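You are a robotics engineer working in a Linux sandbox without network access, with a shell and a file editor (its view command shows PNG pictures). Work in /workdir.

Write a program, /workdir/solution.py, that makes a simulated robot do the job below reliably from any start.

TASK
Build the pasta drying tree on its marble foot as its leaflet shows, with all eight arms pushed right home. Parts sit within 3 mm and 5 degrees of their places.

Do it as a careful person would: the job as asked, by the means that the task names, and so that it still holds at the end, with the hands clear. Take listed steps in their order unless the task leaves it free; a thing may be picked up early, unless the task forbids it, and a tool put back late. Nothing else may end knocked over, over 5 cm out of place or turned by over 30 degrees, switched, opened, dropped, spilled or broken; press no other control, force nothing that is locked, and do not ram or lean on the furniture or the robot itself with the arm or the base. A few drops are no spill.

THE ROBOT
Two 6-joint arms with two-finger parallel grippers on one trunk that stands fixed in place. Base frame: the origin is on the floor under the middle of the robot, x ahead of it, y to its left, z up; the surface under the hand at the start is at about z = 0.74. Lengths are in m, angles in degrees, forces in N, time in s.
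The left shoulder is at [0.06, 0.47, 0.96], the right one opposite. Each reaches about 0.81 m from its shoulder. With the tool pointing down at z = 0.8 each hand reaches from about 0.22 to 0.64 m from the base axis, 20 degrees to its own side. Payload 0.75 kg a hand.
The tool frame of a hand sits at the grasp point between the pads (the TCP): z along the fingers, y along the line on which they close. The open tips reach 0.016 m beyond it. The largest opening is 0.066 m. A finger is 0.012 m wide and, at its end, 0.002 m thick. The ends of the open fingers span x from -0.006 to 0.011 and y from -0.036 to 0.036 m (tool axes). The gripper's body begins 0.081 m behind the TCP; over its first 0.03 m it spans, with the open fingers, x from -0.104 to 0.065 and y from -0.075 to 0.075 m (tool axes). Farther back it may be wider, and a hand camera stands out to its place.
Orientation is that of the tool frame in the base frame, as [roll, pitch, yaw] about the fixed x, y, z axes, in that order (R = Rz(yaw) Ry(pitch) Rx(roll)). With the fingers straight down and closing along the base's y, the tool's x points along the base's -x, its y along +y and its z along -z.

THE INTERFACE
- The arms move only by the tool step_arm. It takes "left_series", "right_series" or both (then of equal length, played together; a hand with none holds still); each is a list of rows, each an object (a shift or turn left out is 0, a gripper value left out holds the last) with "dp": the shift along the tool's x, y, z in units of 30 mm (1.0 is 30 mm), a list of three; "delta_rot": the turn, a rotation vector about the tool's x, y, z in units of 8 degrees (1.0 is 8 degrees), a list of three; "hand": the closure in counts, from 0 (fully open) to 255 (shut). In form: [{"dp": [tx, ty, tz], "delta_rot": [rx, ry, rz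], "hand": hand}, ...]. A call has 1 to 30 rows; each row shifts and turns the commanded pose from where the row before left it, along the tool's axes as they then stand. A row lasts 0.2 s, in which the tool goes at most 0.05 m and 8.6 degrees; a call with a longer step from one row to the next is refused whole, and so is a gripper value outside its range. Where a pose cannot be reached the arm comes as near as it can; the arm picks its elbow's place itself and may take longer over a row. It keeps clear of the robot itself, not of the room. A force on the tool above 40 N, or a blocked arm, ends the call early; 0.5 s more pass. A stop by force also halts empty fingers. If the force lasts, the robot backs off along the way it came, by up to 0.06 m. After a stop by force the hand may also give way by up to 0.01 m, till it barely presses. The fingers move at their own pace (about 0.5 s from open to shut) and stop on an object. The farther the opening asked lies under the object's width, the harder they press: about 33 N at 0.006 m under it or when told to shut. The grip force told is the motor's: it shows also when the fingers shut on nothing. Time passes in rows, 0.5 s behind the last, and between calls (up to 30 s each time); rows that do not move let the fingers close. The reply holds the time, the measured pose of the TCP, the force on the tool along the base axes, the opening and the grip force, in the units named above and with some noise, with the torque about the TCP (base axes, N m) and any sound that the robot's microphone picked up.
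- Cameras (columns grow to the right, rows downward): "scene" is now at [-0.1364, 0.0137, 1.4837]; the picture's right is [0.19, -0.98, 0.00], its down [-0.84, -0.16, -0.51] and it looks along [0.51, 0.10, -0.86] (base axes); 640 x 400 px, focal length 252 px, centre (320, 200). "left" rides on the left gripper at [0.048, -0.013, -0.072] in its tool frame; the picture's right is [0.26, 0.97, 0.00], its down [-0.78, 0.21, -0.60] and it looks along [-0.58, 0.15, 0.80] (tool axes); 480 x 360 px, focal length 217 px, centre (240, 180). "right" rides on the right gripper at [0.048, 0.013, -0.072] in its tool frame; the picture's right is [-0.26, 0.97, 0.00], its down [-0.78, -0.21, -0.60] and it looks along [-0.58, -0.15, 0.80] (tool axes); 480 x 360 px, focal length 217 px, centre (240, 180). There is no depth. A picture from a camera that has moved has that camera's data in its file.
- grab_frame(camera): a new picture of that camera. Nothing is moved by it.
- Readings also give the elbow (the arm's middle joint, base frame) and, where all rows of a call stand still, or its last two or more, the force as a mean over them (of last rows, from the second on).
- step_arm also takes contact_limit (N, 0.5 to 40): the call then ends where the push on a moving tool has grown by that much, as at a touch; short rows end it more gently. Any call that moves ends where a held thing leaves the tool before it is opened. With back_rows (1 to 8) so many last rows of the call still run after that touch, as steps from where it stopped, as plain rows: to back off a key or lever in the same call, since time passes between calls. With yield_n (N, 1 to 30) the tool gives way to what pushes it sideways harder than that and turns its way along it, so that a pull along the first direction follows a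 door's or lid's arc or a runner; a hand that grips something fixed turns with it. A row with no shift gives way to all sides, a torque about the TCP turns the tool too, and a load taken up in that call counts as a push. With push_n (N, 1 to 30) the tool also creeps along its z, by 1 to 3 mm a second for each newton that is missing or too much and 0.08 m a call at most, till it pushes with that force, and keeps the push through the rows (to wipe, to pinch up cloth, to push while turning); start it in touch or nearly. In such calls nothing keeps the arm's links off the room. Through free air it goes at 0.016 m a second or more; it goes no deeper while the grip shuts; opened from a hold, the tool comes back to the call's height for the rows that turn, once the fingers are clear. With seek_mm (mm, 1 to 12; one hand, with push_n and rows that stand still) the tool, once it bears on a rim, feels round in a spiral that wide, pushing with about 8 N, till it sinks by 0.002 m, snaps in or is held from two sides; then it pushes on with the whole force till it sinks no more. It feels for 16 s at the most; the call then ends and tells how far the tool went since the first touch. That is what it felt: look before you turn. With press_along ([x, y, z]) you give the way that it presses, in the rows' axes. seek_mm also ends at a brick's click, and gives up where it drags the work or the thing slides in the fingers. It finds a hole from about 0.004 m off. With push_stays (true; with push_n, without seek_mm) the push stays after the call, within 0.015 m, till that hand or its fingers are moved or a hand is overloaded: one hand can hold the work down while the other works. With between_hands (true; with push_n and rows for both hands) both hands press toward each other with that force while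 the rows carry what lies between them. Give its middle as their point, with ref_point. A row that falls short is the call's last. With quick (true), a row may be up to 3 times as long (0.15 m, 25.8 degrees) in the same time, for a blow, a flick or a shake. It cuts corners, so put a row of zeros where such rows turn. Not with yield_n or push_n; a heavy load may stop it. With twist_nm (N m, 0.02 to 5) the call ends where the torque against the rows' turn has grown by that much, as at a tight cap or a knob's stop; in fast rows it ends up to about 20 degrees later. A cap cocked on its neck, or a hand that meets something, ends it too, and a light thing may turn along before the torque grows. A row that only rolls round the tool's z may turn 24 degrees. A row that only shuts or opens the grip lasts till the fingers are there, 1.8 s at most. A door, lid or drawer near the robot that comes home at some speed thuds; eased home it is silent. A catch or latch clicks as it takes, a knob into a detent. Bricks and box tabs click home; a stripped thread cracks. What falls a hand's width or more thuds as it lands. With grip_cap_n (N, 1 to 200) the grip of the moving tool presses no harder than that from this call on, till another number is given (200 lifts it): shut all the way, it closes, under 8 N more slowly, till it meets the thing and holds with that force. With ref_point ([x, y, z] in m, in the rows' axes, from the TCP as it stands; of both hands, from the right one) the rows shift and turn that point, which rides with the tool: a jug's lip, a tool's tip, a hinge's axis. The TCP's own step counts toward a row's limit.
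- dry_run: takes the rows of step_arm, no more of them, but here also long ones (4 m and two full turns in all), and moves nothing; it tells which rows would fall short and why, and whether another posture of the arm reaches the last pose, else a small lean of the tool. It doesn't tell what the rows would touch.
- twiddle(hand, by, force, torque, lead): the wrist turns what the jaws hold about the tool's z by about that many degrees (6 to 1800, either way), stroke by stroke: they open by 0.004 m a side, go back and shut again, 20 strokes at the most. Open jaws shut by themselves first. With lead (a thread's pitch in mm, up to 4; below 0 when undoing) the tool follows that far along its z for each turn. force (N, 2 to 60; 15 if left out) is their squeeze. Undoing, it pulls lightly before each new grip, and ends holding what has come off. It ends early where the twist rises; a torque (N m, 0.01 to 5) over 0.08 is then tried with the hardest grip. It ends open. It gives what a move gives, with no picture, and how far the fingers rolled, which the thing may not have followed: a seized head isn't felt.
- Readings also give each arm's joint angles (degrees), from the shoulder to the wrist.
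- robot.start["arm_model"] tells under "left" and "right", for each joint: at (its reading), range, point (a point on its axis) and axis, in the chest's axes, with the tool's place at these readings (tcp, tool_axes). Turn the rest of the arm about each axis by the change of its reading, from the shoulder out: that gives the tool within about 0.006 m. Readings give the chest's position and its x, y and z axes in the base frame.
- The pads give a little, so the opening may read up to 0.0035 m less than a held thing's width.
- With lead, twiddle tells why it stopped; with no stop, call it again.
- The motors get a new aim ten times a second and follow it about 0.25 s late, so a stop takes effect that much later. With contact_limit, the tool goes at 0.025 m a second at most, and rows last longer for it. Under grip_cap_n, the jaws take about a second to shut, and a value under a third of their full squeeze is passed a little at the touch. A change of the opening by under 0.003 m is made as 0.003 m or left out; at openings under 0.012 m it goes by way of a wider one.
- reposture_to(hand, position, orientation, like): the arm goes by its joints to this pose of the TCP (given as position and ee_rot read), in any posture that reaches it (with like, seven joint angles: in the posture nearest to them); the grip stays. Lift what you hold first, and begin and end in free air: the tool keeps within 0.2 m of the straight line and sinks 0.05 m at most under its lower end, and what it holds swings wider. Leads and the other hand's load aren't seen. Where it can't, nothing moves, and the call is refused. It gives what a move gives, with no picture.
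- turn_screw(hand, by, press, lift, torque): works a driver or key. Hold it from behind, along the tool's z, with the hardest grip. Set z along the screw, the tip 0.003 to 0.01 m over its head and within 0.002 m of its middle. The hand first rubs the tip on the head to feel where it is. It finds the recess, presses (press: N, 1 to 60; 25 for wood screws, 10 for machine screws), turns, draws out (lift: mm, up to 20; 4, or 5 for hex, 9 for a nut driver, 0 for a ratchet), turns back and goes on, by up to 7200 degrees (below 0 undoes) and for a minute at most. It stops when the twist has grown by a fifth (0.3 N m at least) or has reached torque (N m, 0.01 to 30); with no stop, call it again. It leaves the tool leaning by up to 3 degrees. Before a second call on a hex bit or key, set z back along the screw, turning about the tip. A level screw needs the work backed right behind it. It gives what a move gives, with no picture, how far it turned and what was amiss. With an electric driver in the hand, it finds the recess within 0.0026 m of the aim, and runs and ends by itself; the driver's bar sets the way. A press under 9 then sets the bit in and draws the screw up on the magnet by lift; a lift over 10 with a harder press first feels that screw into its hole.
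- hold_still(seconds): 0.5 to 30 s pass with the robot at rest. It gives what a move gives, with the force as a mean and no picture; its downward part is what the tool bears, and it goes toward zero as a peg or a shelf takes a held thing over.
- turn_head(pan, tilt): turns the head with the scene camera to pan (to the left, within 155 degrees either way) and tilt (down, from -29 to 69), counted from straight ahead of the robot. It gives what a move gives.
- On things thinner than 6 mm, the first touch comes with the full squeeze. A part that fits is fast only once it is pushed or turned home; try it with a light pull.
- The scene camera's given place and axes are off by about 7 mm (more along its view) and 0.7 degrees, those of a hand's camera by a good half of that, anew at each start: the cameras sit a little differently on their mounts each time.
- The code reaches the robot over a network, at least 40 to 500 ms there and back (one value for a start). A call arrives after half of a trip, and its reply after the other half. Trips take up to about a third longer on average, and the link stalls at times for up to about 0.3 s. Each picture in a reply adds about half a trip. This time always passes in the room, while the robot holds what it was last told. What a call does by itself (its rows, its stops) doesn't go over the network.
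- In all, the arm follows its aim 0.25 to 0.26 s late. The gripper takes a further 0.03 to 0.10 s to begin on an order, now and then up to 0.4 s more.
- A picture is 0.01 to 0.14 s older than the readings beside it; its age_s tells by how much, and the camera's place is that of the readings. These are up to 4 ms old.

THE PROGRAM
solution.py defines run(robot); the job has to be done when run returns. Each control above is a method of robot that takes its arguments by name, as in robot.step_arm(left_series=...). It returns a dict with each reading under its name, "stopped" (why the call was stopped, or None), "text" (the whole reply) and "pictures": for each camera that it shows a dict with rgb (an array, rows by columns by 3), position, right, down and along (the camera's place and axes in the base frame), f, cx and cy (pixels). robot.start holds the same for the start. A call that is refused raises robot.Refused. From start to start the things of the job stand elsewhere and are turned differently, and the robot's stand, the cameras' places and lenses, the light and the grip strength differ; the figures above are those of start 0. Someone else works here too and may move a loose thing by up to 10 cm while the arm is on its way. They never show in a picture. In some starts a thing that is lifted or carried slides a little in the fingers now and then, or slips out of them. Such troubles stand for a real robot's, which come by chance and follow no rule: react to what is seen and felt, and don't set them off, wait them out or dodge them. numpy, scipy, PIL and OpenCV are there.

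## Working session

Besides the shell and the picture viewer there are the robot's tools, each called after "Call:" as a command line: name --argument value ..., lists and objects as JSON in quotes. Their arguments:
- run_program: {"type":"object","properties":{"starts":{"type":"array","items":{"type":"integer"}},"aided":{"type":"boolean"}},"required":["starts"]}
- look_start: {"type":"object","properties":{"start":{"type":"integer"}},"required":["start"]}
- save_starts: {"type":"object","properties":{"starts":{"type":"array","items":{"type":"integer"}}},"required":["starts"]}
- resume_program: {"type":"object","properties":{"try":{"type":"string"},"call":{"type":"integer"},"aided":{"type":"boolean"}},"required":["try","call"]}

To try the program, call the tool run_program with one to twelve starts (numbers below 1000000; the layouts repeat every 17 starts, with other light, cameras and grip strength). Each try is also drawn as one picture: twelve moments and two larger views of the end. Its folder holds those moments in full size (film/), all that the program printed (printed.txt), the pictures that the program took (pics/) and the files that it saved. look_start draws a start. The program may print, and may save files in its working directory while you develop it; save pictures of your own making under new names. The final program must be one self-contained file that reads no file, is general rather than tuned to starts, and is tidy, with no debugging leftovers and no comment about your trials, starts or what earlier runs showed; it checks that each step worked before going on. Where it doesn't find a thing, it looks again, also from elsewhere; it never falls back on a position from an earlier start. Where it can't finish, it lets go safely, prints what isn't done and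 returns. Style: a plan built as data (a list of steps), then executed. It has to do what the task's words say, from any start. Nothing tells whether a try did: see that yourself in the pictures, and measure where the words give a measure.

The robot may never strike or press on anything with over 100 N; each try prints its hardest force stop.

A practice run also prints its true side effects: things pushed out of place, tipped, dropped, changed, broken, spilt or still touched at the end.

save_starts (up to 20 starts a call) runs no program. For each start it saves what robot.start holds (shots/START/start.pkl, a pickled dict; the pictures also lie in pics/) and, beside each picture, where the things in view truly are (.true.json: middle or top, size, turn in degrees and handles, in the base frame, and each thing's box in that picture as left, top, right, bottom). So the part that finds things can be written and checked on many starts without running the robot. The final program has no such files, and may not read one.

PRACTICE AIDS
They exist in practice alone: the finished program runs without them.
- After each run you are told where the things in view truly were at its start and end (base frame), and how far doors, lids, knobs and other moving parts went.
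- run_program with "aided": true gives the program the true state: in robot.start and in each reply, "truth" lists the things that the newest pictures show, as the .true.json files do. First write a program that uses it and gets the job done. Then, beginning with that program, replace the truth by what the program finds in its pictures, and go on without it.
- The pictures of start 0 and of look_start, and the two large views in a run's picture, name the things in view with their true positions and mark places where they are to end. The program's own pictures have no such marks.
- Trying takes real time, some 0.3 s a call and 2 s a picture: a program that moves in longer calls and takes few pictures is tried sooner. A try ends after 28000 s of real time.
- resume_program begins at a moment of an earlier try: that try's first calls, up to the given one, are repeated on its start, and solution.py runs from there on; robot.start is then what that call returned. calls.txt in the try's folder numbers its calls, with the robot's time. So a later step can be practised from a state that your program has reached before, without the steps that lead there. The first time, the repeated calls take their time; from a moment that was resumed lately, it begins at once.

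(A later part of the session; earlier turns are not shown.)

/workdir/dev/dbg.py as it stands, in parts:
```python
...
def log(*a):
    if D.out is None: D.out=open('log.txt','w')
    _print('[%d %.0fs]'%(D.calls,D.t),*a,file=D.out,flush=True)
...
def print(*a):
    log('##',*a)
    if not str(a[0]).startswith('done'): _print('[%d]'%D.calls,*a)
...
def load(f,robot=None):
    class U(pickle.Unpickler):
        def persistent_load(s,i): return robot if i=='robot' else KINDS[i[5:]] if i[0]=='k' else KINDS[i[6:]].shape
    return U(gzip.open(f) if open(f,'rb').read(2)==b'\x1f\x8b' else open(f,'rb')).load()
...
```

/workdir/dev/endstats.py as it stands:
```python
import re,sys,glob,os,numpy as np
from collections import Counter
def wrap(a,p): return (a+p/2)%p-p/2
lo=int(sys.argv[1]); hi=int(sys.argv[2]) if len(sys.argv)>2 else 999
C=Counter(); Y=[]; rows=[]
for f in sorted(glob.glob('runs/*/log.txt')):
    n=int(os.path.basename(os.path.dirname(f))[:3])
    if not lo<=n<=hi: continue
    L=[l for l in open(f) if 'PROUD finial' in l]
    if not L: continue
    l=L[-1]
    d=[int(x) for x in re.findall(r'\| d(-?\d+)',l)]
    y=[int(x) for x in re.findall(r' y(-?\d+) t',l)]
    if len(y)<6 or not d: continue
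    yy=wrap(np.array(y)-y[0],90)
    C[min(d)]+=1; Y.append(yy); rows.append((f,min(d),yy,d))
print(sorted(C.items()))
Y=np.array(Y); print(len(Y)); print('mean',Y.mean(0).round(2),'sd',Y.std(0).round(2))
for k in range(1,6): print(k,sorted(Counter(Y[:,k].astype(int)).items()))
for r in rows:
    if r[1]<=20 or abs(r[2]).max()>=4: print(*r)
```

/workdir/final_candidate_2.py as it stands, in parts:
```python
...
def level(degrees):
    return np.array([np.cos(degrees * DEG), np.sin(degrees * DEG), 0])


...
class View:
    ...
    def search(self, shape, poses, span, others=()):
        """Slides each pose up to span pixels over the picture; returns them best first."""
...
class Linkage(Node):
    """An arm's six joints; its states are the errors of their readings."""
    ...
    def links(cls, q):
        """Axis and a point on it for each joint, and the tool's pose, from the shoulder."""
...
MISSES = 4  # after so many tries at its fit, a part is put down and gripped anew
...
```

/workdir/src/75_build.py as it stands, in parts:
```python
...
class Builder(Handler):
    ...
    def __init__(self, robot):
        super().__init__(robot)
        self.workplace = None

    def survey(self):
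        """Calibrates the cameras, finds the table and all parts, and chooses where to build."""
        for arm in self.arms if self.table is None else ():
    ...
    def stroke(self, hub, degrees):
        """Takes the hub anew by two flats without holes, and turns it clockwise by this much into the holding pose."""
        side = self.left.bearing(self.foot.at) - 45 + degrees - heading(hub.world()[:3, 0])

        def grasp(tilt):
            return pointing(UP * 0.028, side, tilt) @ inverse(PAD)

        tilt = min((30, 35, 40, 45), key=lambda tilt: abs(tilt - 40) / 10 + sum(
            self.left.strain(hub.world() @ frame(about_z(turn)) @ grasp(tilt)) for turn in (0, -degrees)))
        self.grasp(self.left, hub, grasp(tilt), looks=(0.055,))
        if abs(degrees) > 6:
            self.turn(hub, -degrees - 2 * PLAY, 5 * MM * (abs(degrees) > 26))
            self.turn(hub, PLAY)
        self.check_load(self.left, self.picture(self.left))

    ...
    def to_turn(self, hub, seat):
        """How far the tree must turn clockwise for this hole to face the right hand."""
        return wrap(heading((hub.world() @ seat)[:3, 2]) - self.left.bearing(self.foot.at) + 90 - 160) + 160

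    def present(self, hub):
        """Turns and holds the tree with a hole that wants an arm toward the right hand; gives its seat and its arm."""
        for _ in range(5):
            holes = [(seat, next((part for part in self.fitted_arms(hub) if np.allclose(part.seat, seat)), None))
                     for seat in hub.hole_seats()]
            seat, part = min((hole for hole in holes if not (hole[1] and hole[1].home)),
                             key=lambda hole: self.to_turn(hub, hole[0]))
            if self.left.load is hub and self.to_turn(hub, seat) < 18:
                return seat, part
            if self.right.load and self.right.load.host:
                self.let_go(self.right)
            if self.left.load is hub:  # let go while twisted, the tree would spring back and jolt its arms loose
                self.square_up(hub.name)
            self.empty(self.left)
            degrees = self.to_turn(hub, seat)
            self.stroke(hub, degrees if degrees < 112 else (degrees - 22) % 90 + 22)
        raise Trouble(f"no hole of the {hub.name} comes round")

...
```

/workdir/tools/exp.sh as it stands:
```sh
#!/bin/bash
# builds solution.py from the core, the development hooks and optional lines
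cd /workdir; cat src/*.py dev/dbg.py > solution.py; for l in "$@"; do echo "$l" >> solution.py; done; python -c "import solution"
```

```bash
cd /workdir && python - <<'EOF'
p='src/75_build.py'; s=open(p).read()
s=s.replace('''        self.workplace = None

    def survey''','''        self.workplace = None
        self.tries = 0  # at fitting an arm, since the left hand last took the hub

    def survey''')
s=s.replace('''            if self.left.load is hub and self.to_turn(hub, seat) < 18:
                return seat, part
''','''            if self.left.load is hub and self.to_turn(hub, seat) < 18 and self.tries < MISSES:
                self.tries += 1
                return seat, part
''')
s=s.replace('''        self.grasp(self.left, hub, grasp(tilt), looks=(0.055,))
''','''        self.grasp(self.left, hub, grasp(tilt), looks=(0.055,))
        self.tries = 0
''')
open(p,'w').write(s)
EOF
cat > dev/lagdata.py <<'EOF'
import pickle,glob,os,sys,numpy as np
np.set_printoptions(precision=2,suppress=True,linewidth=220)
sys.path.insert(0,'/workdir')
import final_candidate_2 as S2
DEG=np.pi/180
def series(lo=64,hi=999):
    out=[]
    for p in sorted(glob.glob('/workdir/runs/*/follows.pkl')):
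        n=int(os.path.basename(os.path.dirname(p))[:3])
        if not lo<=n<=hi: continue
        F=pickle.load(open(p,'rb'))
        for side in ('left','right'):
            out.append((os.path.dirname(p)[-12:],side,[f for f in F if f['side']==side]))
    return out
def free(f): return not(f['host'] or f['names'][-2]=='bring_foot' or f['names'][-2:]==['grasp','glide'])
def table(F):
    rows=[f for f in F if free(f)]
    q=np.array([f['goal'] for f in rows]); way=np.array([f['way'] for f in rows]); off=np.array([f['read']-f['goal'] for f in rows])
    obs=off+np.array([f['lag'] for f in rows]); moved=np.array([f['read']-f['q0'] for f in rows])
    last=np.array([f['goal']-f['before'] for f in rows])
    lean=np.array([S2.Linkage.links(x)[2][:3,2]@S2.level(x[0]) for x in q])
    return dict(q=q,way=way,off=off,obs=obs,moved=moved,last=last,lean=lean,kind=np.array([f['names'][-1] for f in rows]),caller=np.array([f['names'][-2] for f in rows]),n=np.array([f['n'] for f in rows]),load=np.array([bool(f['load']) for f in rows]))
EOF
cat > dev/aims.py <<'EOF'
import re,sys,glob,os,numpy as np
from collections import defaultdict
R=defaultdict(list); M=defaultdict(lambda:[0,0])
for f in sorted(glob.glob('runs/*/log.txt')):
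    n=int(os.path.basename(os.path.dirname(f))[:3])
    if not int(sys.argv[1])<=n<=int(sys.argv[2]): continue
    L=open(f).read().split('\n'); k=0
    for i,l in enumerate(L):
        if '## done' in l and 'square' not in l: k+=1; M[k-1][0]+=1
        if '## trouble' in l and 'does not go' in l: M[k][1]+=1
        s=re.search(r'settle (left|right) (\d) \[(.*)\]',l)
        if s and i+1<len(L) and ' push ' in L[i+1] and 'off [' in L[i+1]:
            e=np.array([float(x) for x in s[3].split()[:3]]); R[k].append([int(s[2]),np.linalg.norm(e),'rock' in L[i+2]])
np.set_printoptions(precision=2,suppress=True,linewidth=200)
for k,v in sorted(R.items()):
    v=np.array(v); print(k,len(v),'mean',np.nanmean(v,0),'p90 %.1f max %.1f'%(np.percentile(v[:,1],90),v[:,1].max()),'done/missed',M[k])
EOF
grep -n "follows" dev/dbg.py | cut -c1-120; tools/exp.sh "MAXFAIL=25"
```

```text
102:D.follows=[]
107:    D.follows.append(dict(side=s.side,call=D.calls,q0=q0,goal=path[-1],before=path[-2] if len(path)>1 else q0,n=len(
151:    pickle.dump(D.follows,open('follows.pkl','wb'))
```

Call:
run_program --starts '[304,305,306,307,308,309,310,311,312,313,314,315]' --aided true

```text
start 304: the program ran to its end; ended at 1405 s after 591 calls; force stops 0; side effects: none; picture: runs/064_start304/film.png
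truly, at the start (base frame, m): marble foot middle [0.479, -0.098, 0.76], turned -124.0 degrees; tall column middle [0.558, 0.173, 0.812], turned 100.0 degrees; dark hub middle [0.391, 0.33, 0.765], turned 35.0 degrees; short spacer middle [0.615, 0.067, 0.767], turned 138.0 degrees; teal hub middle [0.535, 0.061, 0.765], turned 120.0 degrees; ball finial middle [0.384, 0.221, 0.766], turned -92.0 degrees; drying arm middle [0.361, -0.363, 0.761], turned 0.0 degrees; drying arm middle [0.395, -0.357, 0.761], turned 0.0 degrees; drying arm middle [0.43, -0.351, 0.761], turned 0.0 degrees; drying arm middle [0.464, -0.344, 0.761], turned 0.0 degrees; drying arm middle [0.498, -0.338, 0.761], turned 0.0 degrees; drying arm middle [0.533, -0.332, 0.761], turned 0.0 degrees; drying arm middle [0.567, -0.325, 0.761], turned 0.0 degrees; drying arm middle [0.602, -0.319, 0.761], turned 0.0 degrees; arm rest middle [0.481, -0.341, 0.75], turned -79.0 degrees
truly, at the end (base frame, m): marble foot middle [0.423, -0.012, 0.76], turned -46.0 degrees; tall column middle [0.423, -0.012, 0.838], turned 133.0 degrees; dark hub middle [0.423, -0.012, 0.921], turned 44.0 degrees; short spacer middle [0.423, -0.012, 0.959], turned -46.0 degrees; teal hub middle [0.424, -0.012, 0.997], turned -46.0 degrees; ball finial middle [0.423, -0.012, 1.034], turned -47.0 degrees; drying arm middle [0.505, -0.011, 0.919], turned 179.0 degrees; drying arm middle [0.423, 0.07, 0.919], turned -90.0 degrees; drying arm middle [0.342, -0.012, 0.919], turned -1.0 degrees; drying arm middle [0.424, -0.093, 0.919], turned 89.0 degrees; drying arm middle [0.479, -0.072, 0.995], turned 133.0 degrees; drying arm middle [0.483, 0.043, 0.995], turned -137.0 degrees; drying arm middle [0.368, 0.048,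 0.995], turned -47.0 degrees; drying arm middle [0.364, -0.067, 0.995], turned 43.0 degrees
[591] calls 591 pics 141 cpu 74

start 305: the program ran to its end; ended at 1241 s after 603 calls; force stops 0; side effects: none; picture: runs/064_start305/film.png
truly, at the start (base frame, m): marble foot middle [0.446, 0.03, 0.76], turned 91.0 degrees; tall column middle [0.539, 0.313, 0.812], turned -162.0 degrees; dark hub middle [0.423, 0.214, 0.765], turned 167.0 degrees; short spacer middle [0.338, 0.171, 0.767], turned 78.0 degrees; teal hub middle [0.538, 0.204, 0.765], turned 109.0 degrees; ball finial middle [0.425, 0.326, 0.766], turned 158.0 degrees; drying arm middle [0.324, -0.3, 0.761], turned 0.0 degrees; drying arm middle [0.359, -0.297, 0.761], turned 0.0 degrees; drying arm middle [0.394, -0.294, 0.761], turned 0.0 degrees; drying arm middle [0.429, -0.291, 0.761], turned 0.0 degrees; drying arm middle [0.464, -0.288, 0.761], turned 0.0 degrees; drying arm middle [0.499, -0.285, 0.761], turned 0.0 degrees; drying arm middle [0.533, -0.282, 0.761], turned 0.0 degrees; drying arm middle [0.568, -0.279, 0.761], turned 0.0 degrees; arm rest middle [0.446, -0.29, 0.75], turned -85.0 degrees; leaflet middle [0.699, -0.22, 0.873], turned -90.0 degrees
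truly, at the end (base frame, m): marble foot middle [0.433, 0.027, 0.76], turned -132.0 degrees; tall column middle [0.433, 0.027, 0.838], turned -132.0 degrees; dark hub middle [0.433, 0.027, 0.921], turned 138.0 degrees; short spacer middle [0.433, 0.027, 0.959], turned 47.0 degrees; teal hub middle [0.433, 0.027, 0.997], turned 137.0 degrees; ball finial middle [0.433, 0.027, 1.034], turned 47.0 degrees; drying arm middle [0.514, 0.034, 0.919], turned -176.0 degrees; drying arm middle [0.426, 0.108, 0.919], turned -86.0 degrees; drying arm middle [0.351, 0.02, 0.919], turned 4.0 degrees; drying arm middle [0.439, -0.054, 0.919], turned 94.0 degrees; drying arm middle [0.491, -0.029, 0.995], turned 136.0 degrees; drying arm middle [0.488, 0.087, 0.995], turned -133.0 degrees; drying arm middle [0.373, 0.083, 0.995], turned -43.0 degrees; drying arm middle [0.378, -0.033, 0.995], turned 134.0 degrees
[259] trouble (push arm 3 of 4 home in the dark hub): the arm 2 does not go into its fit
[603] calls 603 pics 142 cpu 63

start 306: the program ran to its end; ended at 1226 s after 592 calls; force stops 0; side effects: none; picture: runs/064_start306/film.png
truly, at the start (base frame, m): marble foot middle [0.434, 0.022, 0.76], turned -101.0 degrees; tall column middle [0.329, 0.437, 0.812], turned -178.0 degrees; dark hub middle [0.468, 0.426, 0.765], turned -21.0 degrees; short spacer middle [0.449, 0.294, 0.767], turned -170.0 degrees; teal hub middle [0.396, 0.191, 0.765], turned -13.0 degrees; ball finial middle [0.563, 0.343, 0.766], turned -154.0 degrees; drying arm middle [0.291, -0.246, 0.761], turned 180.0 degrees; drying arm middle [0.325, -0.239, 0.761], turned 180.0 degrees; drying arm middle [0.36, -0.232, 0.761], turned 180.0 degrees; drying arm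 middle [0.394, -0.226, 0.761], turned 180.0 degrees; drying arm middle [0.429, -0.219, 0.761], turned 180.0 degrees; drying arm middle [0.463, -0.212, 0.761], turned 180.0 degrees; drying arm middle [0.497, -0.206, 0.761], turned 180.0 degrees; drying arm middle [0.532, -0.199, 0.761], turned 180.0 degrees; arm rest middle [0.411, -0.222, 0.75], turned -79.0 degrees; leaflet middle [0.699, -0.17, 0.873], turned -90.0 degrees
truly, at the end (base frame, m): marble foot middle [0.423, 0.034, 0.76], turned 47.0 degrees; tall column middle [0.423, 0.034, 0.838], turned 47.0 degrees; dark hub middle [0.423, 0.034, 0.921], turned -132.0 degrees; short spacer middle [0.423, 0.034, 0.959], turned -132.0 degrees; teal hub middle [0.424, 0.034, 0.997], turned 137.0 degrees; ball finial middle [0.424, 0.034, 1.034], turned 137.0 degrees; drying arm middle [0.505, 0.041, 0.919], turned -176.0 degrees; drying arm middle [0.417, 0.115, 0.919], turned -86.0 degrees; drying arm middle [0.341, 0.027, 0.919], turned 4.0 degrees; drying arm middle [0.43, -0.048, 0.919], turned 94.0 degrees; drying arm middle [0.483, -0.022, 0.995], turned 137.0 degrees; drying arm middle [0.479, 0.093, 0.995], turned -133.0 degrees; drying arm middle [0.365, 0.09, 0.995], turned -43.0 degrees; drying arm middle [0.367, -0.025, 0.995], turned 47.0 degrees
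[592] calls 592 pics 134 cpu 62

start 307: the program ran to its end; ended at 1176 s after 591 calls; force stops 0; side effects: none; picture: runs/064_start307/film.png
truly, at the start (base frame, m): marble foot middle [0.497, -0.041, 0.76], turned -116.0 degrees; tall column middle [0.452, 0.168, 0.812], turned 16.0 degrees; dark hub middle [0.373, 0.223, 0.765], turned 135.0 degrees; short spacer middle [0.511, 0.271, 0.767], turned -82.0 degrees; teal hub middle [0.346, -0.082, 0.765], turned 19.0 degrees; ball finial middle [0.452, 0.345, 0.766], turned 19.0 degrees; drying arm middle [0.364, -0.307, 0.761], turned 0.0 degrees; drying arm middle [0.398, -0.302, 0.761], turned 0.0 degrees; drying arm middle [0.433, -0.297, 0.761], turned 0.0 degrees; drying arm middle [0.468, -0.291, 0.761], turned 0.0 degrees; drying arm middle [0.502, -0.286, 0.761], turned 0.0 degrees; drying arm middle [0.537, -0.281, 0.761], turned 0.0 degrees; drying arm middle [0.571, -0.276, 0.761], turned 0.0 degrees; drying arm middle [0.606, -0.271, 0.761], turned 0.0 degrees; arm rest middle [0.485, -0.289, 0.75], turned -82.0 degrees; leaflet middle [0.749, -0.22, 0.873], turned -90.0 degrees
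truly, at the end (base frame, m): marble foot middle [0.42, -0.007, 0.76], turned -46.0 degrees; tall column middle [0.42, -0.007, 0.838], turned 134.0 degrees; dark hub middle [0.42, -0.007, 0.921], turned -45.0 degrees; short spacer middle [0.42, -0.007, 0.959], turned -44.0 degrees; teal hub middle [0.42, -0.007, 0.997], turned 45.0 degrees; ball finial middle [0.42, -0.007, 1.034], turned 45.0 degrees; drying arm middle [0.501, -0.004, 0.919], turned -179.0 degrees; drying arm middle [0.417, 0.075, 0.919], turned -89.0 degrees; drying arm middle [0.339, -0.01, 0.919], turned 1.0 degrees; drying arm middle [0.423, -0.088, 0.919], turned 91.0 degrees; drying arm middle [0.478, -0.065, 0.995], turned 135.0 degrees; drying arm middle [0.478, 0.05, 0.995], turned -135.0 degrees; drying arm middle [0.363, 0.05, 0.995], turned -45.0 degrees; drying arm middle [0.363, -0.064, 0.995], turned 45.0 degrees
[564] trouble (put the finial on the teal hub): the finial was not seen where it should be
[591] calls 591 pics 136 cpu 64

start 308: the program ran to its end; ended at 1242 s after 622 calls; force stops 0; side effects: none; picture: runs/064_start308/film.png
truly, at the start (base frame, m): marble foot middle [0.437, 0.084, 0.76], turned -116.0 degrees; tall column middle [0.584, 0.178, 0.812], turned -52.0 degrees; dark hub middle [0.422, 0.32, 0.765], turned 42.0 degrees; short spacer middle [0.498, 0.39, 0.767], turned -93.0 degrees; teal hub middle [0.546, 0.29, 0.765], turned 43.0 degrees; ball finial middle [0.4, 0.226, 0.766], turned 70.0 degrees; drying arm middle [0.352, -0.114, 0.761], turned 0.0 degrees; drying arm middle [0.386, -0.124, 0.761], turned 0.0 degrees; drying arm middle [0.419, -0.133, 0.761], turned 0.0 degrees; drying arm middle [0.453,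 -0.143, 0.761], turned 0.0 degrees; drying arm middle [0.487, -0.152, 0.761], turned 0.0 degrees; drying arm middle [0.521, -0.161, 0.761], turned 0.0 degrees; drying arm middle [0.554, -0.171, 0.761], turned 0.0 degrees; drying arm middle [0.588, -0.18, 0.761], turned 0.0 degrees; arm rest middle [0.47, -0.147, 0.75], turned -106.0 degrees; leaflet middle [0.751, 0.31, 0.873], turned 90.0 degrees
truly, at the end (base frame, m): marble foot middle [0.444, 0.091, 0.76], turned -34.0 degrees; tall column middle [0.444, 0.091, 0.838], turned -34.0 degrees; dark hub middle [0.444, 0.091, 0.921], turned 56.0 degrees; short spacer middle [0.444, 0.091, 0.959], turned 56.0 degrees; teal hub middle [0.444, 0.091, 0.997], turned 146.0 degrees; ball finial middle [0.444, 0.091, 1.034], turned -34.0 degrees; drying arm middle [0.427, 0.171, 0.919], turned -78.0 degrees; drying arm middle [0.525, 0.109, 0.919], turned -168.0 degrees; drying arm middle [0.364, 0.073, 0.919], turned 12.0 degrees; drying arm middle [0.462, 0.012, 0.919], turned 102.0 degrees; drying arm middle [0.511, 0.045, 0.995], turned 145.0 degrees; drying arm middle [0.491, 0.157, 0.995], turned -125.0 degrees; drying arm middle [0.377, 0.137, 0.995], turned -34.0 degrees; drying arm middle [0.397, 0.025, 0.995], turned 55.0 degrees
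[288] trouble (push arm 4 of 4 home in the dark hub): the arm 6 does not go into its fit
[403] trouble (push arm 1 of 4 home in the teal hub): the arm 4 does not go into its fit
[622] calls 622 pics 142 cpu 67

start 309: the program ran to its end; ended at 1226 s after 606 calls; force stops 0; side effects: none; picture: runs/064_start309/film.png
truly, at the start (base frame, m): marble foot middle [0.411, 0.025, 0.76], turned -116.0 degrees; tall column middle [0.372, 0.262, 0.812], turned -9.0 degrees; dark hub middle [0.263, 0.369, 0.765], turned 145.0 degrees; short spacer middle [0.33, 0.177, 0.767], turned 122.0 degrees; teal hub middle [0.461, 0.332, 0.765], turned 152.0 degrees; ball finial middle [0.22, 0.211, 0.766], turned 97.0 degrees; drying arm middle [0.237, -0.288, 0.761], turned 0.0 degrees; drying arm middle [0.27, -0.275, 0.761], turned 0.0 degrees; drying arm middle [0.302, -0.263, 0.761], turned 0.0 degrees; drying arm middle [0.335, -0.25, 0.761], turned 0.0 degrees; drying arm middle [0.368, -0.238, 0.761], turned 0.0 degrees; drying arm middle [0.4, -0.225, 0.761], turned 0.0 degrees; drying arm middle [0.433, -0.213, 0.761], turned 0.0 degrees; drying arm middle [0.466, -0.2, 0.761], turned 0.0 degrees; arm rest middle [0.351, -0.244, 0.75], turned -69.0 degrees; leaflet middle [0.638, -0.175, 0.873], turned -92.0 degrees
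truly, at the end (base frame, m): marble foot middle [0.361, 0.032, 0.76], turned 42.0 degrees; tall column middle [0.361, 0.032, 0.838], turned 132.0 degrees; dark hub middle [0.361, 0.032, 0.921], turned 43.0 degrees; short spacer middle [0.361, 0.032, 0.959], turned 43.0 degrees; teal hub middle [0.362, 0.032, 0.997], turned -137.0 degrees; ball finial middle [0.362, 0.032, 1.034], turned 43.0 degrees; drying arm middle [0.443, 0.031, 0.919], turned 178.0 degrees; drying arm middle [0.362, 0.113, 0.919], turned -92.0 degrees; drying arm middle [0.28, 0.033, 0.919], turned -2.0 degrees; drying arm middle [0.36, -0.05, 0.919], turned 88.0 degrees; drying arm middle [0.417, -0.028, 0.995], turned 133.0 degrees; drying arm middle [0.421, 0.087, 0.995], turned -137.0 degrees; drying arm middle [0.306, 0.091, 0.995], turned -47.0 degrees; drying arm middle [0.302, -0.023, 0.995], turned 43.0 degrees
[105] trouble (put the dark hub on the column): the dark hub is turned another way
[164] trouble (push arm 1 of 4 home in the dark hub): the arm 8 does not go into its fit
[171] trouble (push arm 1 of 4 home in the dark hub): the arm 8 lay awkwardly in the hand
[606] calls 606 pics 150 cpu 71

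start 310: the program ran to its end; ended at 1212 s after 601 calls; force stops 0; side effects: none; picture: runs/064_start310/film.png
truly, at the start (base frame, m): marble foot middle [0.485, -0.086, 0.76], turned -107.0 degrees; tall column middle [0.397, 0.189, 0.812], turned 42.0 degrees; dark hub middle [0.495, 0.241, 0.765], turned -64.0 degrees; short spacer middle [0.434, 0.36, 0.767], turned 117.0 degrees; teal hub middle [0.438, 0.073, 0.765], turned 178.0 degrees; ball finial middle [0.336, 0.049, 0.766], turned 24.0 degrees; drying arm middle [0.359, -0.309, 0.761], turned 0.0 degrees; drying arm middle [0.394, -0.309, 0.761], turned 0.0 degrees; drying arm middle [0.429, -0.308, 0.761], turned 0.0 degrees; drying arm middle [0.464, -0.307, 0.761], turned 0.0 degrees; drying arm middle [0.499, -0.306, 0.761], turned 0.0 degrees; drying arm middle [0.534, -0.305, 0.761], turned 0.0 degrees; drying arm middle [0.569, -0.305, 0.761], turned 0.0 degrees; drying arm middle [0.604, -0.304, 0.761], turned 0.0 degrees; arm rest middle [0.481, -0.307, 0.75], turned -89.0 degrees; leaflet middle [0.749, -0.22, 0.873], turned -90.0 degrees
truly, at the end (base frame, m): marble foot middle [0.422, -0.01, 0.76], turned -44.0 degrees; tall column middle [0.422, -0.01, 0.838], turned 46.0 degrees; dark hub middle [0.422, -0.01, 0.921], turned -44.0 degrees; short spacer middle [0.422, -0.01, 0.959], turned 136.0 degrees; teal hub middle [0.422, -0.01, 0.997], turned 136.0 degrees; ball finial middle [0.422, -0.01, 1.034], turned -43.0 degrees; drying arm middle [0.505, -0.006, 0.919], turned -178.0 degrees; drying arm middle [0.419, 0.072, 0.919], turned -88.0 degrees; drying arm middle [0.341, -0.013, 0.919], turned 2.0 degrees; drying arm middle [0.426,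 -0.091, 0.919], turned 92.0 degrees; drying arm middle [0.48, -0.067, 0.995], turned 136.0 degrees; drying arm middle [0.479, 0.048, 0.995], turned -134.0 degrees; drying arm middle [0.364, 0.047, 0.995], turned -44.0 degrees; drying arm middle [0.365, -0.067, 0.995], turned 45.0 degrees
[452] trouble (push arm 2 of 4 home in the teal hub): the arm 2 does not go into its fit
[601] calls 601 pics 143 cpu 65

start 311: the program ran to its end; ended at 1278 s after 608 calls; force stops 0; side effects: none; picture: runs/064_start311/film.png
truly, at the start (base frame, m): marble foot middle [0.421, -0.003, 0.76], turned 179.0 degrees; tall column middle [0.567, -0.003, 0.812], turned -67.0 degrees; dark hub middle [0.427, 0.343, 0.765], turned -118.0 degrees; short spacer middle [0.302, 0.192, 0.767], turned 3.0 degrees; teal hub middle [0.452, 0.211, 0.765], turned -26.0 degrees; ball finial middle [0.297, 0.299, 0.766], turned 116.0 degrees; drying arm middle [0.301, -0.182, 0.761], turned 0.0 degrees; drying arm middle [0.336, -0.183, 0.761], turned 0.0 degrees; drying arm middle [0.371, -0.185, 0.761], turned 0.0 degrees; drying arm middle [0.406, -0.187, 0.761], turned 0.0 degrees; drying arm middle [0.441, -0.189, 0.761], turned 0.0 degrees; drying arm middle [0.476, -0.191, 0.761], turned 0.0 degrees; drying arm middle [0.511, -0.192, 0.761], turned 0.0 degrees; drying arm middle [0.546, -0.194, 0.761], turned 0.0 degrees; arm rest middle [0.424, -0.188, 0.75], turned -93.0 degrees; leaflet middle [0.701, 0.21, 0.873], turned 90.0 degrees
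truly, at the end (base frame, m): marble foot middle [0.381, 0.029, 0.76], turned -46.0 degrees; tall column middle [0.381, 0.029, 0.838], turned -137.0 degrees; dark hub middle [0.381, 0.029, 0.921], turned 44.0 degrees; short spacer middle [0.382, 0.029, 0.959], turned 134.0 degrees; teal hub middle [0.382, 0.029, 0.997], turned 44.0 degrees; ball finial middle [0.381, 0.029, 1.034], turned 44.0 degrees; drying arm middle [0.463, 0.03, 0.919], turned 180.0 degrees; drying arm middle [0.38, 0.11, 0.919], turned -90.0 degrees; drying arm middle [0.3, 0.028, 0.919], turned 0.0 degrees; drying arm middle [0.382, -0.053, 0.919], turned 90.0 degrees; drying arm middle [0.438, -0.03, 0.995], turned 134.0 degrees; drying arm middle [0.44, 0.086, 0.995], turned -136.0 degrees; drying arm middle [0.326, 0.088, 0.995], turned -47.0 degrees; drying arm middle [0.323, -0.027, 0.995], turned 44.0 degrees
[91] trouble (put the column on the foot): the column could not be taken as it lay
[608] calls 608 pics 140 cpu 62

start 312: the program ran to its end; ended at 1132 s after 563 calls; force stops 0; side effects: none; picture: runs/064_start312/film.png
truly, at the start (base frame, m): marble foot middle [0.385, 0.021, 0.76], turned -90.0 degrees; tall column middle [0.459, 0.196, 0.812], turned -146.0 degrees; dark hub middle [0.533, -0.007, 0.765], turned 164.0 degrees; short spacer middle [0.436, 0.314, 0.767], turned 58.0 degrees; teal hub middle [0.53, 0.114, 0.765], turned -104.0 degrees; ball finial middle [0.543, 0.317, 0.766], turned 117.0 degrees; drying arm middle [0.284, -0.232, 0.761], turned 0.0 degrees; drying arm middle [0.319, -0.234, 0.761], turned 0.0 degrees; drying arm middle [0.354, -0.236, 0.761], turned 0.0 degrees; drying arm middle [0.389, -0.237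, 0.761], turned 0.0 degrees; drying arm middle [0.424, -0.239, 0.761], turned 0.0 degrees; drying arm middle [0.459, -0.24, 0.761], turned 0.0 degrees; drying arm middle [0.494, -0.242, 0.761], turned 0.0 degrees; drying arm middle [0.529, -0.243, 0.761], turned 0.0 degrees; arm rest middle [0.406, -0.238, 0.75], turned -93.0 degrees; leaflet middle [0.694, -0.177, 0.873], turned -89.0 degrees
truly, at the end (base frame, m): marble foot middle [0.388, 0.025, 0.76], turned 45.0 degrees; tall column middle [0.388, 0.025, 0.838], turned -136.0 degrees; dark hub middle [0.388, 0.025, 0.921], turned -45.0 degrees; short spacer middle [0.388, 0.025, 0.959], turned 135.0 degrees; teal hub middle [0.388, 0.025, 0.997], turned 44.0 degrees; ball finial middle [0.388, 0.025, 1.034], turned 44.0 degrees; drying arm middle [0.469, 0.027, 0.919], turned -179.0 degrees; drying arm middle [0.386, 0.107, 0.919], turned -89.0 degrees; drying arm middle [0.307, 0.023, 0.919], turned 1.0 degrees; drying arm middle [0.39, -0.056, 0.919], turned 90.0 degrees; drying arm middle [0.444, -0.034, 0.995], turned 134.0 degrees; drying arm middle [0.447, 0.081, 0.995], turned -136.0 degrees; drying arm middle [0.332, 0.084, 0.995], turned -46.0 degrees; drying arm middle [0.329, -0.03, 0.995], turned 43.0 degrees
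[563] calls 563 pics 131 cpu 61

start 313: the program ran to its end; ended at 1350 s after 611 calls; force stops 0; side effects: none; picture: runs/064_start313/film.png
truly, at the start (base frame, m): marble foot middle [0.32, -0.057, 0.76], turned -83.0 degrees; tall column middle [0.38, 0.242, 0.812], turned -6.0 degrees; dark hub middle [0.276, 0.326, 0.765], turned 88.0 degrees; short spacer middle [0.498, 0.088, 0.767], turned 150.0 degrees; teal hub middle [0.331, 0.13, 0.765], turned 128.0 degrees; ball finial middle [0.238, 0.121, 0.766], turned -81.0 degrees; drying arm middle [0.248, -0.308, 0.761], turned 0.0 degrees; drying arm middle [0.283, -0.31, 0.761], turned 0.0 degrees; drying arm middle [0.318, -0.313, 0.761], turned 0.0 degrees; drying arm middle [0.353, -0.316, 0.761], turned 0.0 degrees; drying arm middle [0.388, -0.319, 0.761], turned 0.0 degrees; drying arm middle [0.423, -0.321, 0.761], turned 0.0 degrees; drying arm middle [0.458, -0.324, 0.761], turned 0.0 degrees; drying arm middle [0.493, -0.327, 0.761], turned 0.0 degrees; arm rest middle [0.37, -0.317, 0.75], turned -94.0 degrees; leaflet middle [0.654, -0.278, 0.873], turned -90.0 degrees
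truly, at the end (base frame, m): marble foot middle [0.328, -0.054, 0.76], turned 37.0 degrees; tall column middle [0.328, -0.054, 0.838], turned 126.0 degrees; dark hub middle [0.328, -0.054, 0.921], turned -144.0 degrees; short spacer middle [0.328, -0.054, 0.959], turned -144.0 degrees; teal hub middle [0.328, -0.054, 0.997], turned 35.0 degrees; ball finial middle [0.328, -0.054, 1.034], turned 35.0 degrees; drying arm middle [0.409, -0.065, 0.919], turned 87.0 degrees; drying arm middle [0.339, 0.027, 0.919], turned -99.0 degrees; drying arm middle [0.248, -0.043, 0.919], turned -9.0 degrees; drying arm middle [0.317, -0.135, 0.919], turned 81.0 degrees; drying arm middle [0.373, -0.121, 0.995], turned 125.0 degrees; drying arm middle [0.395, -0.008, 0.995], turned -145.0 degrees; drying arm middle [0.282, 0.013, 0.995], turned -55.0 degrees; drying arm middle [0.261, -0.1, 0.995], turned 35.0 degrees; arm rest middle [0.383, -0.319, 0.75], turned -94.0 degrees
[536] trouble (push arm 4 of 4 home in the teal hub): the arm 1 is not seen to lie right in the right hand
[611] calls 611 pics 148 cpu 72

start 314: the program ran to its end; ended at 1351 s after 594 calls; force stops 0; side effects: none; picture: runs/064_start314/film.png
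truly, at the start (base frame, m): marble foot middle [0.385, -0.126, 0.76], turned -154.0 degrees; tall column middle [0.524, 0.3, 0.812], turned -17.0 degrees; dark hub middle [0.325, 0.267, 0.765], turned 166.0 degrees; short spacer middle [0.514, 0.115, 0.767], turned -25.0 degrees; teal hub middle [0.515, 0.028, 0.765], turned 176.0 degrees; ball finial middle [0.509, 0.225, 0.766], turned -60.0 degrees; drying arm middle [0.318, -0.359, 0.761], turned 0.0 degrees; drying arm middle [0.353, -0.36, 0.761], turned 0.0 degrees; drying arm middle [0.388, -0.361, 0.761], turned 0.0 degrees; drying arm middle [0.423, -0.361, 0.761], turned 0.0 degrees; drying arm middle [0.458, -0.362, 0.761], turned 0.0 degrees; drying arm middle [0.493, -0.363, 0.761], turned 0.0 degrees; drying arm middle [0.528, -0.363, 0.761], turned 0.0 degrees; drying arm middle [0.563, -0.364, 0.761], turned 0.0 degrees; arm rest middle [0.44, -0.362, 0.75], turned -91.0 degrees; leaflet middle [0.701, 0.16, 0.873], turned 90.0 degrees
truly, at the end (base frame, m): marble foot middle [0.373, -0.035, 0.76], turned -50.0 degrees; tall column middle [0.373, -0.035, 0.838], turned -51.0 degrees; dark hub middle [0.373, -0.035, 0.921], turned -50.0 degrees; short spacer middle [0.372, -0.035, 0.959], turned -50.0 degrees; teal hub middle [0.372, -0.035, 0.997], turned -140.0 degrees; ball finial middle [0.372, -0.035, 1.034], turned -140.0 degrees; drying arm middle [0.454, -0.04, 0.919], turned 176.0 degrees; drying arm middle [0.377, 0.047, 0.919], turned -94.0 degrees; drying arm middle [0.291, -0.03, 0.919], turned -4.0 degrees; drying arm middle [0.368, -0.117, 0.919], turned 86.0 degrees; drying arm middle [0.424, -0.098, 0.995], turned 129.0 degrees; drying arm middle [0.436, 0.015, 0.995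], turned -141.0 degrees; drying arm middle [0.32, 0.027, 0.995], turned -50.0 degrees; drying arm middle [0.31, -0.087, 0.995], turned 39.0 degrees; arm rest middle [0.447, -0.362, 0.75], turned -91.0 degrees
[594] calls 594 pics 141 cpu 68

start 315: the program ran to its end; ended at 1433 s after 681 calls; force stops 0; side effects: none; picture: runs/064_start315/film.png
truly, at the start (base frame, m): marble foot middle [0.528, -0.201, 0.76], turned 156.0 degrees; tall column middle [0.541, -0.041, 0.812], turned -84.0 degrees; dark hub middle [0.578, 0.095, 0.765], turned -117.0 degrees; short spacer middle [0.43, 0.268, 0.767], turned -32.0 degrees; teal hub middle [0.46, 0.118, 0.765], turned -74.0 degrees; ball finial middle [0.635, 0.297, 0.766], turned 76.0 degrees; drying arm middle [0.365, -0.41, 0.761], turned 0.0 degrees; drying arm middle [0.4, -0.411, 0.761], turned 0.0 degrees; drying arm middle [0.435, -0.412, 0.761], turned 0.0 degrees; drying arm middle [0.47, -0.413, 0.761], turned 0.0 degrees; drying arm middle [0.505, -0.414, 0.761], turned 0.0 degrees; drying arm middle [0.54, -0.416, 0.761], turned 0.0 degrees; drying arm middle [0.575, -0.417, 0.761], turned 0.0 degrees; drying arm middle [0.61, -0.418, 0.761], turned 0.0 degrees; arm rest middle [0.488, -0.414, 0.75], turned -92.0 degrees; leaflet middle [0.799, -0.32, 0.873], turned -90.0 degrees
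truly, at the end (base frame, m): marble foot middle [0.424, -0.005, 0.76], turned -45.0 degrees; tall column middle [0.424, -0.005, 0.838], turned 45.0 degrees; dark hub middle [0.424, -0.005, 0.921], turned -44.0 degrees; short spacer middle [0.424, -0.005, 0.959], turned 45.0 degrees; teal hub middle [0.424, -0.005, 0.997], turned 45.0 degrees; ball finial middle [0.424, -0.005, 1.034], turned 45.0 degrees; drying arm middle [0.505, -0.002, 0.919], turned -179.0 degrees; drying arm middle [0.421, 0.077, 0.919], turned -89.0 degrees; drying arm middle [0.343, -0.008, 0.919], turned -83.0 degrees; drying arm middle [0.427, -0.087, 0.919], turned 178.0 degrees; drying arm middle [0.482, -0.062, 0.995], turned -139.0 degrees; drying arm middle [0.482, 0.052, 0.995], turned -135.0 degrees; drying arm middle [0.367, 0.053, 0.995], turned -45.0 degrees; drying arm middle [0.366, -0.062, 0.995], turned 45.0 degrees; arm rest middle [0.49, -0.414, 0.75], turned -92.0 degrees
[367] trouble (push arm 4 of 4 home in the dark hub): the arm 5 does not go into its fit
[370] trouble (push arm 4 of 4 home in the dark hub): the arm 5 is not seen to lie right in the right hand
[681] calls 681 pics 176 cpu 86
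```

```bash
cd /workdir && export OMP_NUM_THREADS=1 OPENBLAS_NUM_THREADS=1 && python dev/endstats.py 64 64; python dev/creep.py 64 64 | tail -3; python dev/aims.py 64 64; python - <<'EOF'
import sys; sys.path.insert(0,'dev')
from lagdata import *
import json,re
S=[(a,b,table(F)) for a,b,F in series()]
allk=np.concatenate([t['kind'] for _,_,t in S]); off=np.vstack([t['off'] for _,_,t in S])
for k in ('travel','glide','settle'): print(k,'rms off',np.sqrt((off[allk==k]**2).mean(0)))
def feats(t,j,level):
    q,w=t['q'],t['way']; one=np.ones(len(q))
    u=np.sin(q[:,1]*DEG+0.2); v=np.sin((q[:,1]+q[:,2])*DEG)
    X=[one,w[:,j]]
    if level>=1: X+=[q[:,j]/50]
    if level>=2: X+=[u,v,t['lean']]
    if level>=3: X+=[q[:,i]/50 for i in range(6) if i!=j]
    if level>=4: X+=[w[:,i] for i in range(6) if i!=j]
    if level>=5: X+=[w[:,j]*u,w[:,j]*v,w[:,j]*t['lean'],w[:,j]*q[:,2]/50]
    if level>=6: X+=[np.tanh(t['last'][:,j]/1.),np.tanh(t['last'][:,j]/0.2),t['load']*1.]
    return np.array(X).T
for level in range(7):
    out=[]
    for j in range(6):
        ss=0;n=0
        for _,_,t in S:
            ok=(t['way'][:,j]!=0)&((t['moved'][:,j]*t['way'][:,j]>0.1)|(t['n']>5))
            X=feats(t,j,level)[ok]; y=t['obs'][ok,j]
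            r=y-X@np.linalg.lstsq(X,y,rcond=None)[0]; ss+=r@r; n+=len(y)-X.shape[1]
        out.append(np.sqrt(ss/n))
    print(level,np.array(out))
for a,b,F in series():
    t=F[-1]['trim']; print(a,b[0],'fric',(t[1]-t[0])/2,'sag',t.mean(0))
for d in sorted(glob.glob('runs/064*')):
    z=[(int(m[1])-921, int(m[2])-997 if m[2] else None) for l in open(d+'/log.txt') if 'PROUD arm' in l for m in [re.search(r'dark hub \[\d+, -?\d+, (\d+)\](?:.*teal hub \[\d+, -?\d+, (\d+)\])?',l)] if m]
    print(d[5:],[a if b is None else b for a,b in z])
EOF
```

```text
[(20, 2), (21, 10)]
12
mean [ 0.   -0.42  0.25  0.17 -0.17 -0.17] sd [0.   0.49 0.6  0.8  0.8  0.9 ]
1 [(np.int64(-1), 5), (np.int64(0), 7)]
2 [(np.int64(-1), 1), (np.int64(0), 7), (np.int64(1), 4)]
3 [(np.int64(-1), 2), (np.int64(0), 7), (np.int64(1), 2), (np.int64(2), 1)]
4 [(np.int64(-2), 1), (np.int64(-1), 2), (np.int64(0), 7), (np.int64(1), 2)]
5 [(np.int64(-2), 1), (np.int64(-1), 3), (np.int64(0), 5), (np.int64(1), 3)]
runs/064_start308/log.txt 20 [0. 0. 0. 0. 0. 0.] [21, 20, 21, 22, 22, 22, 22, 22]
runs/064_start310/log.txt 20 [0. 0. 0. 0. 0. 1.] [20, 21, 22, 22, 22, 22, 22, 22]
first -0.05 0.42 [0.  0.5 0.8 0.8]
final 0 48 0.41 0.58 [0.5 1.1 1.8 1.9]
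final 1 48 0.04 0.37 [0.1 0.3 0.9 0.9]
3 12 mean [3.25 1.24 0.25] p90 2.6 max 3.0 done/missed [12, 0]
4 12 mean [3.5  1.57 0.17] p90 2.4 max 3.3 done/missed [12, 0]
5 13 mean [2.77 0.89 0.46] p90 1.7 max 2.0 done/missed [12, 1]
6 12 mean [2.17 0.72 0.33] p90 0.9 max 1.5 done/missed [12, 0]
7 13 mean [2.38 0.78 0.31] p90 1.0 max 1.2 done/missed [12, 1]
8 14 mean [2.57 0.84 0.29] p90 1.5 max 2.5 done/missed [12, 2]
9 12 mean [2.08 0.8  0.  ] p90 1.0 max 2.2 done/missed [12, 0]
10 12 mean [2.67 0.88 0.  ] p90 1.4 max 1.6 done/missed [12, 0]
11 13 mean [3.   1.02 0.31] p90 2.2 max 2.9 done/missed [12, 1]
12 13 mean [2.69 0.88 0.62] p90 1.0 max 2.9 done/missed [12, 1]
13 12 mean [2.58 1.26 0.17] p90 2.5 max 3.5 done/missed [12, 0]
14 12 mean [2.58 0.72 0.17] p90 0.9 max 1.8 done/missed [12, 0]
15 12 mean [2.75 0.84 0.25] p90 1.0 max 1.4 done/missed [12, 0]
travel rms off [0.18 0.22 0.29 0.2  0.21 0.27]
glide rms off [0.1  0.2  0.23 0.26 0.18 0.29]
settle rms off [0.09 0.15 0.22 0.23 0.19 0.27]
0 [0.13 0.39 0.23 0.26 0.2  0.26]
1 [0.13 0.25 0.23 0.21 0.19 0.26]
2 [0.12 0.19 0.23 0.21 0.18 0.26]
3 [0.12 0.19 0.22 0.21 0.18 0.26]
4 [0.12 0.18 0.22 0.21 0.18 0.26]
5 [0.12 0.16 0.22 0.2  0.17 0.25]
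6 [0.12 0.16 0.21 0.2  0.17 0.25]
064_start304 l fric [ 0.05  0.1   0.01 -0.04  0.01  0.07] sag [ 0.03  0.05  0.06  0.05 -0.04 -0.17]
064_start304 r fric [ 0.07  0.1   0.1  -0.13  0.   -0.09] sag [ 0.04  0.04 -0.   -0.06  0.06  0.03]
064_start305 l fric [ 0.03  0.07 -0.04 -0.23 -0.08 -0.24] sag [ 0.01  0.14 -0.12  0.01  0.05 -0.06]
064_start305 r fric [-0.01  0.13  0.12 -0.09 -0.17 -0.04] sag [-0.01  0.13 -0.16  0.06  0.13 -0.04]
064_start306 l fric [-0.    0.19  0.08 -0.06 -0.06 -0.1 ] sag [-0.01  0.16 -0.03  0.06 -0.04 -0.  ]
064_start306 r fric [ 0.12  0.12  0.16 -0.16  0.25  0.01] sag [ 0.02  0.03 -0.23 -0.11  0.23  0.08]
064_start307 l fric [ 0.06  0.04  0.09  0.08 -0.15  0.1 ] sag [ 0.03  0.01  0.05 -0.03 -0.02 -0.  ]
064_start307 r fric [ 0.03  0.15  0.39 -0.16  0.19 -0.1 ] sag [-0.01  0.08 -0.04 -0.04 -0.03  0.01]
064_start308 l fric [ 0.09 -0.03  0.1   0.22  0.11  0.07] sag [-0.02  0.13 -0.05  0.01 -0.02 -0.1 ]
064_start308 r fric [ 0.11  0.02  0.13 -0.09 -0.01  0.07] sag [ 0.06  0.04 -0.01 -0.03 -0.07  0.12]
064_start309 l fric [ 0.05  0.19 -0.01 -0.1  -0.17 -0.15] sag [-0.03  0.09 -0.11 -0.03  0.04 -0.04]
064_start309 r fric [ 0.03  0.1   0.14 -0.02  0.    0.02] sag [-0.05 -0.   -0.03  0.04 -0.04 -0.09]
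064_start310 l fric [ 0.06  0.34  0.02  0.   -0.12 -0.12] sag [ 0.01  0.19 -0.12 -0.05 -0.02  0.08]
064_start310 r fric [ 0.03 -0.01  0.16  0.13  0.03 -0.06] sag [-0.01  0.07 -0.04  0.06  0.02 -0.01]
064_start311 l fric [ 0.04  0.11  0.38 -0.03  0.14  0.14] sag [ 0.    0.24 -0.28  0.07  0.14  0.01]
064_start311 r fric [-0.07  0.14  0.29 -0.04  0.03  0.12] sag [-0.09  0.1  -0.1   0.07 -0.02 -0.15]
064_start312 l fric [ 0.03  0.13  0.36 -0.01  0.04  0.08] sag [-0.02  0.1  -0.02  0.03 -0.06 -0.05]
064_start312 r fric [ 0.02  0.16  0.15 -0.28  0.01 -0.07] sag [-0.01  0.05 -0.01 -0.14  0.03  0.04]
064_start313 l fric [-0.01 -0.05  0.06 -0.04 -0.12  0.02] sag [ 0.02  0.1  -0.04 -0.02  0.02 -0.01]
064_start313 r fric [0.11 0.06 0.33 0.06 0.04 0.09] sag [ 0.06  0.06 -0.02 -0.09  0.01  0.08]
064_start314 l fric [ 0.08 -0.02  0.07 -0.06 -0.04  0.06] sag [ 0.02  0.02  0.01 -0.03 -0.05 -0.02]
064_start314 r fric [ 0.04  0.12 -0.07 -0.12 -0.11 -0.05] sag [ 0.02  0.15 -0.04 -0.05 -0.06  0.01]
064_start315 l fric [ 0.08  0.05 -0.02 -0.09  0.04 -0.  ] sag [ 0.    0.08  0.07  0.01 -0.11  0.02]
064_start315 r fric [ 0.08  0.08  0.09 -0.05 -0.1  -0.07] sag [ 0.04 -0.   -0.01 -0.18  0.04  0.18]
064_start304 [3, 1, 1, 1, 3, 2, 2, 2]
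064_start305 [2, 2, 2, 2, 1, 1, 1, 1]
064_start306 [3, 1, 2, 1, 2, 4, 2, 2]
064_start307 [3, 4, 2, 1, 2, 1, 1, 1]
064_start308 [2, 3, 2, 1, 1, 1, 1, 1]
064_start309 [2, 1, 1, 1, 1, 1, 1, 1]
064_start310 [3, 2, 1, 1, 2, 1, 1, 1]
064_start311 [3, 2, 2, 3, 1, 2, 1, 1]
064_start312 [1, 1, 1, 1, 1, 1, 1, 1]
064_start313 [2, 1, 1, 1, 1, 1, 1, 1]
064_start314 [3, 2, 2, 1, 2, 3, 1, 2]
064_start315 [2, 2, 2, 3, 1, 1, 1, 1]
```

```bash
cd /workdir && cat src/*.py > solution.py && cp solution.py final_candidate_4.py && wc -l solution.py && awk 'length>125' solution.py | wc -l && python -c "import ast;ast.parse(open('solution.py').read())" && grep -n -i -E "open\(|debug|truth|aided|pickle|trial|start [0-9]|import " solution.py; md5sum solution.py
```

```text
2155 solution.py
0
6:from collections import Counter, namedtuple
7:from itertools import combinations, product, zip_longest
9:import cv2
10:import numpy as np
11:from scipy.sparse.csgraph import dijkstra
12:from scipy.spatial import ConvexHull
18ba946cad68effc5fac02ff2fbbc705  solution.py
```

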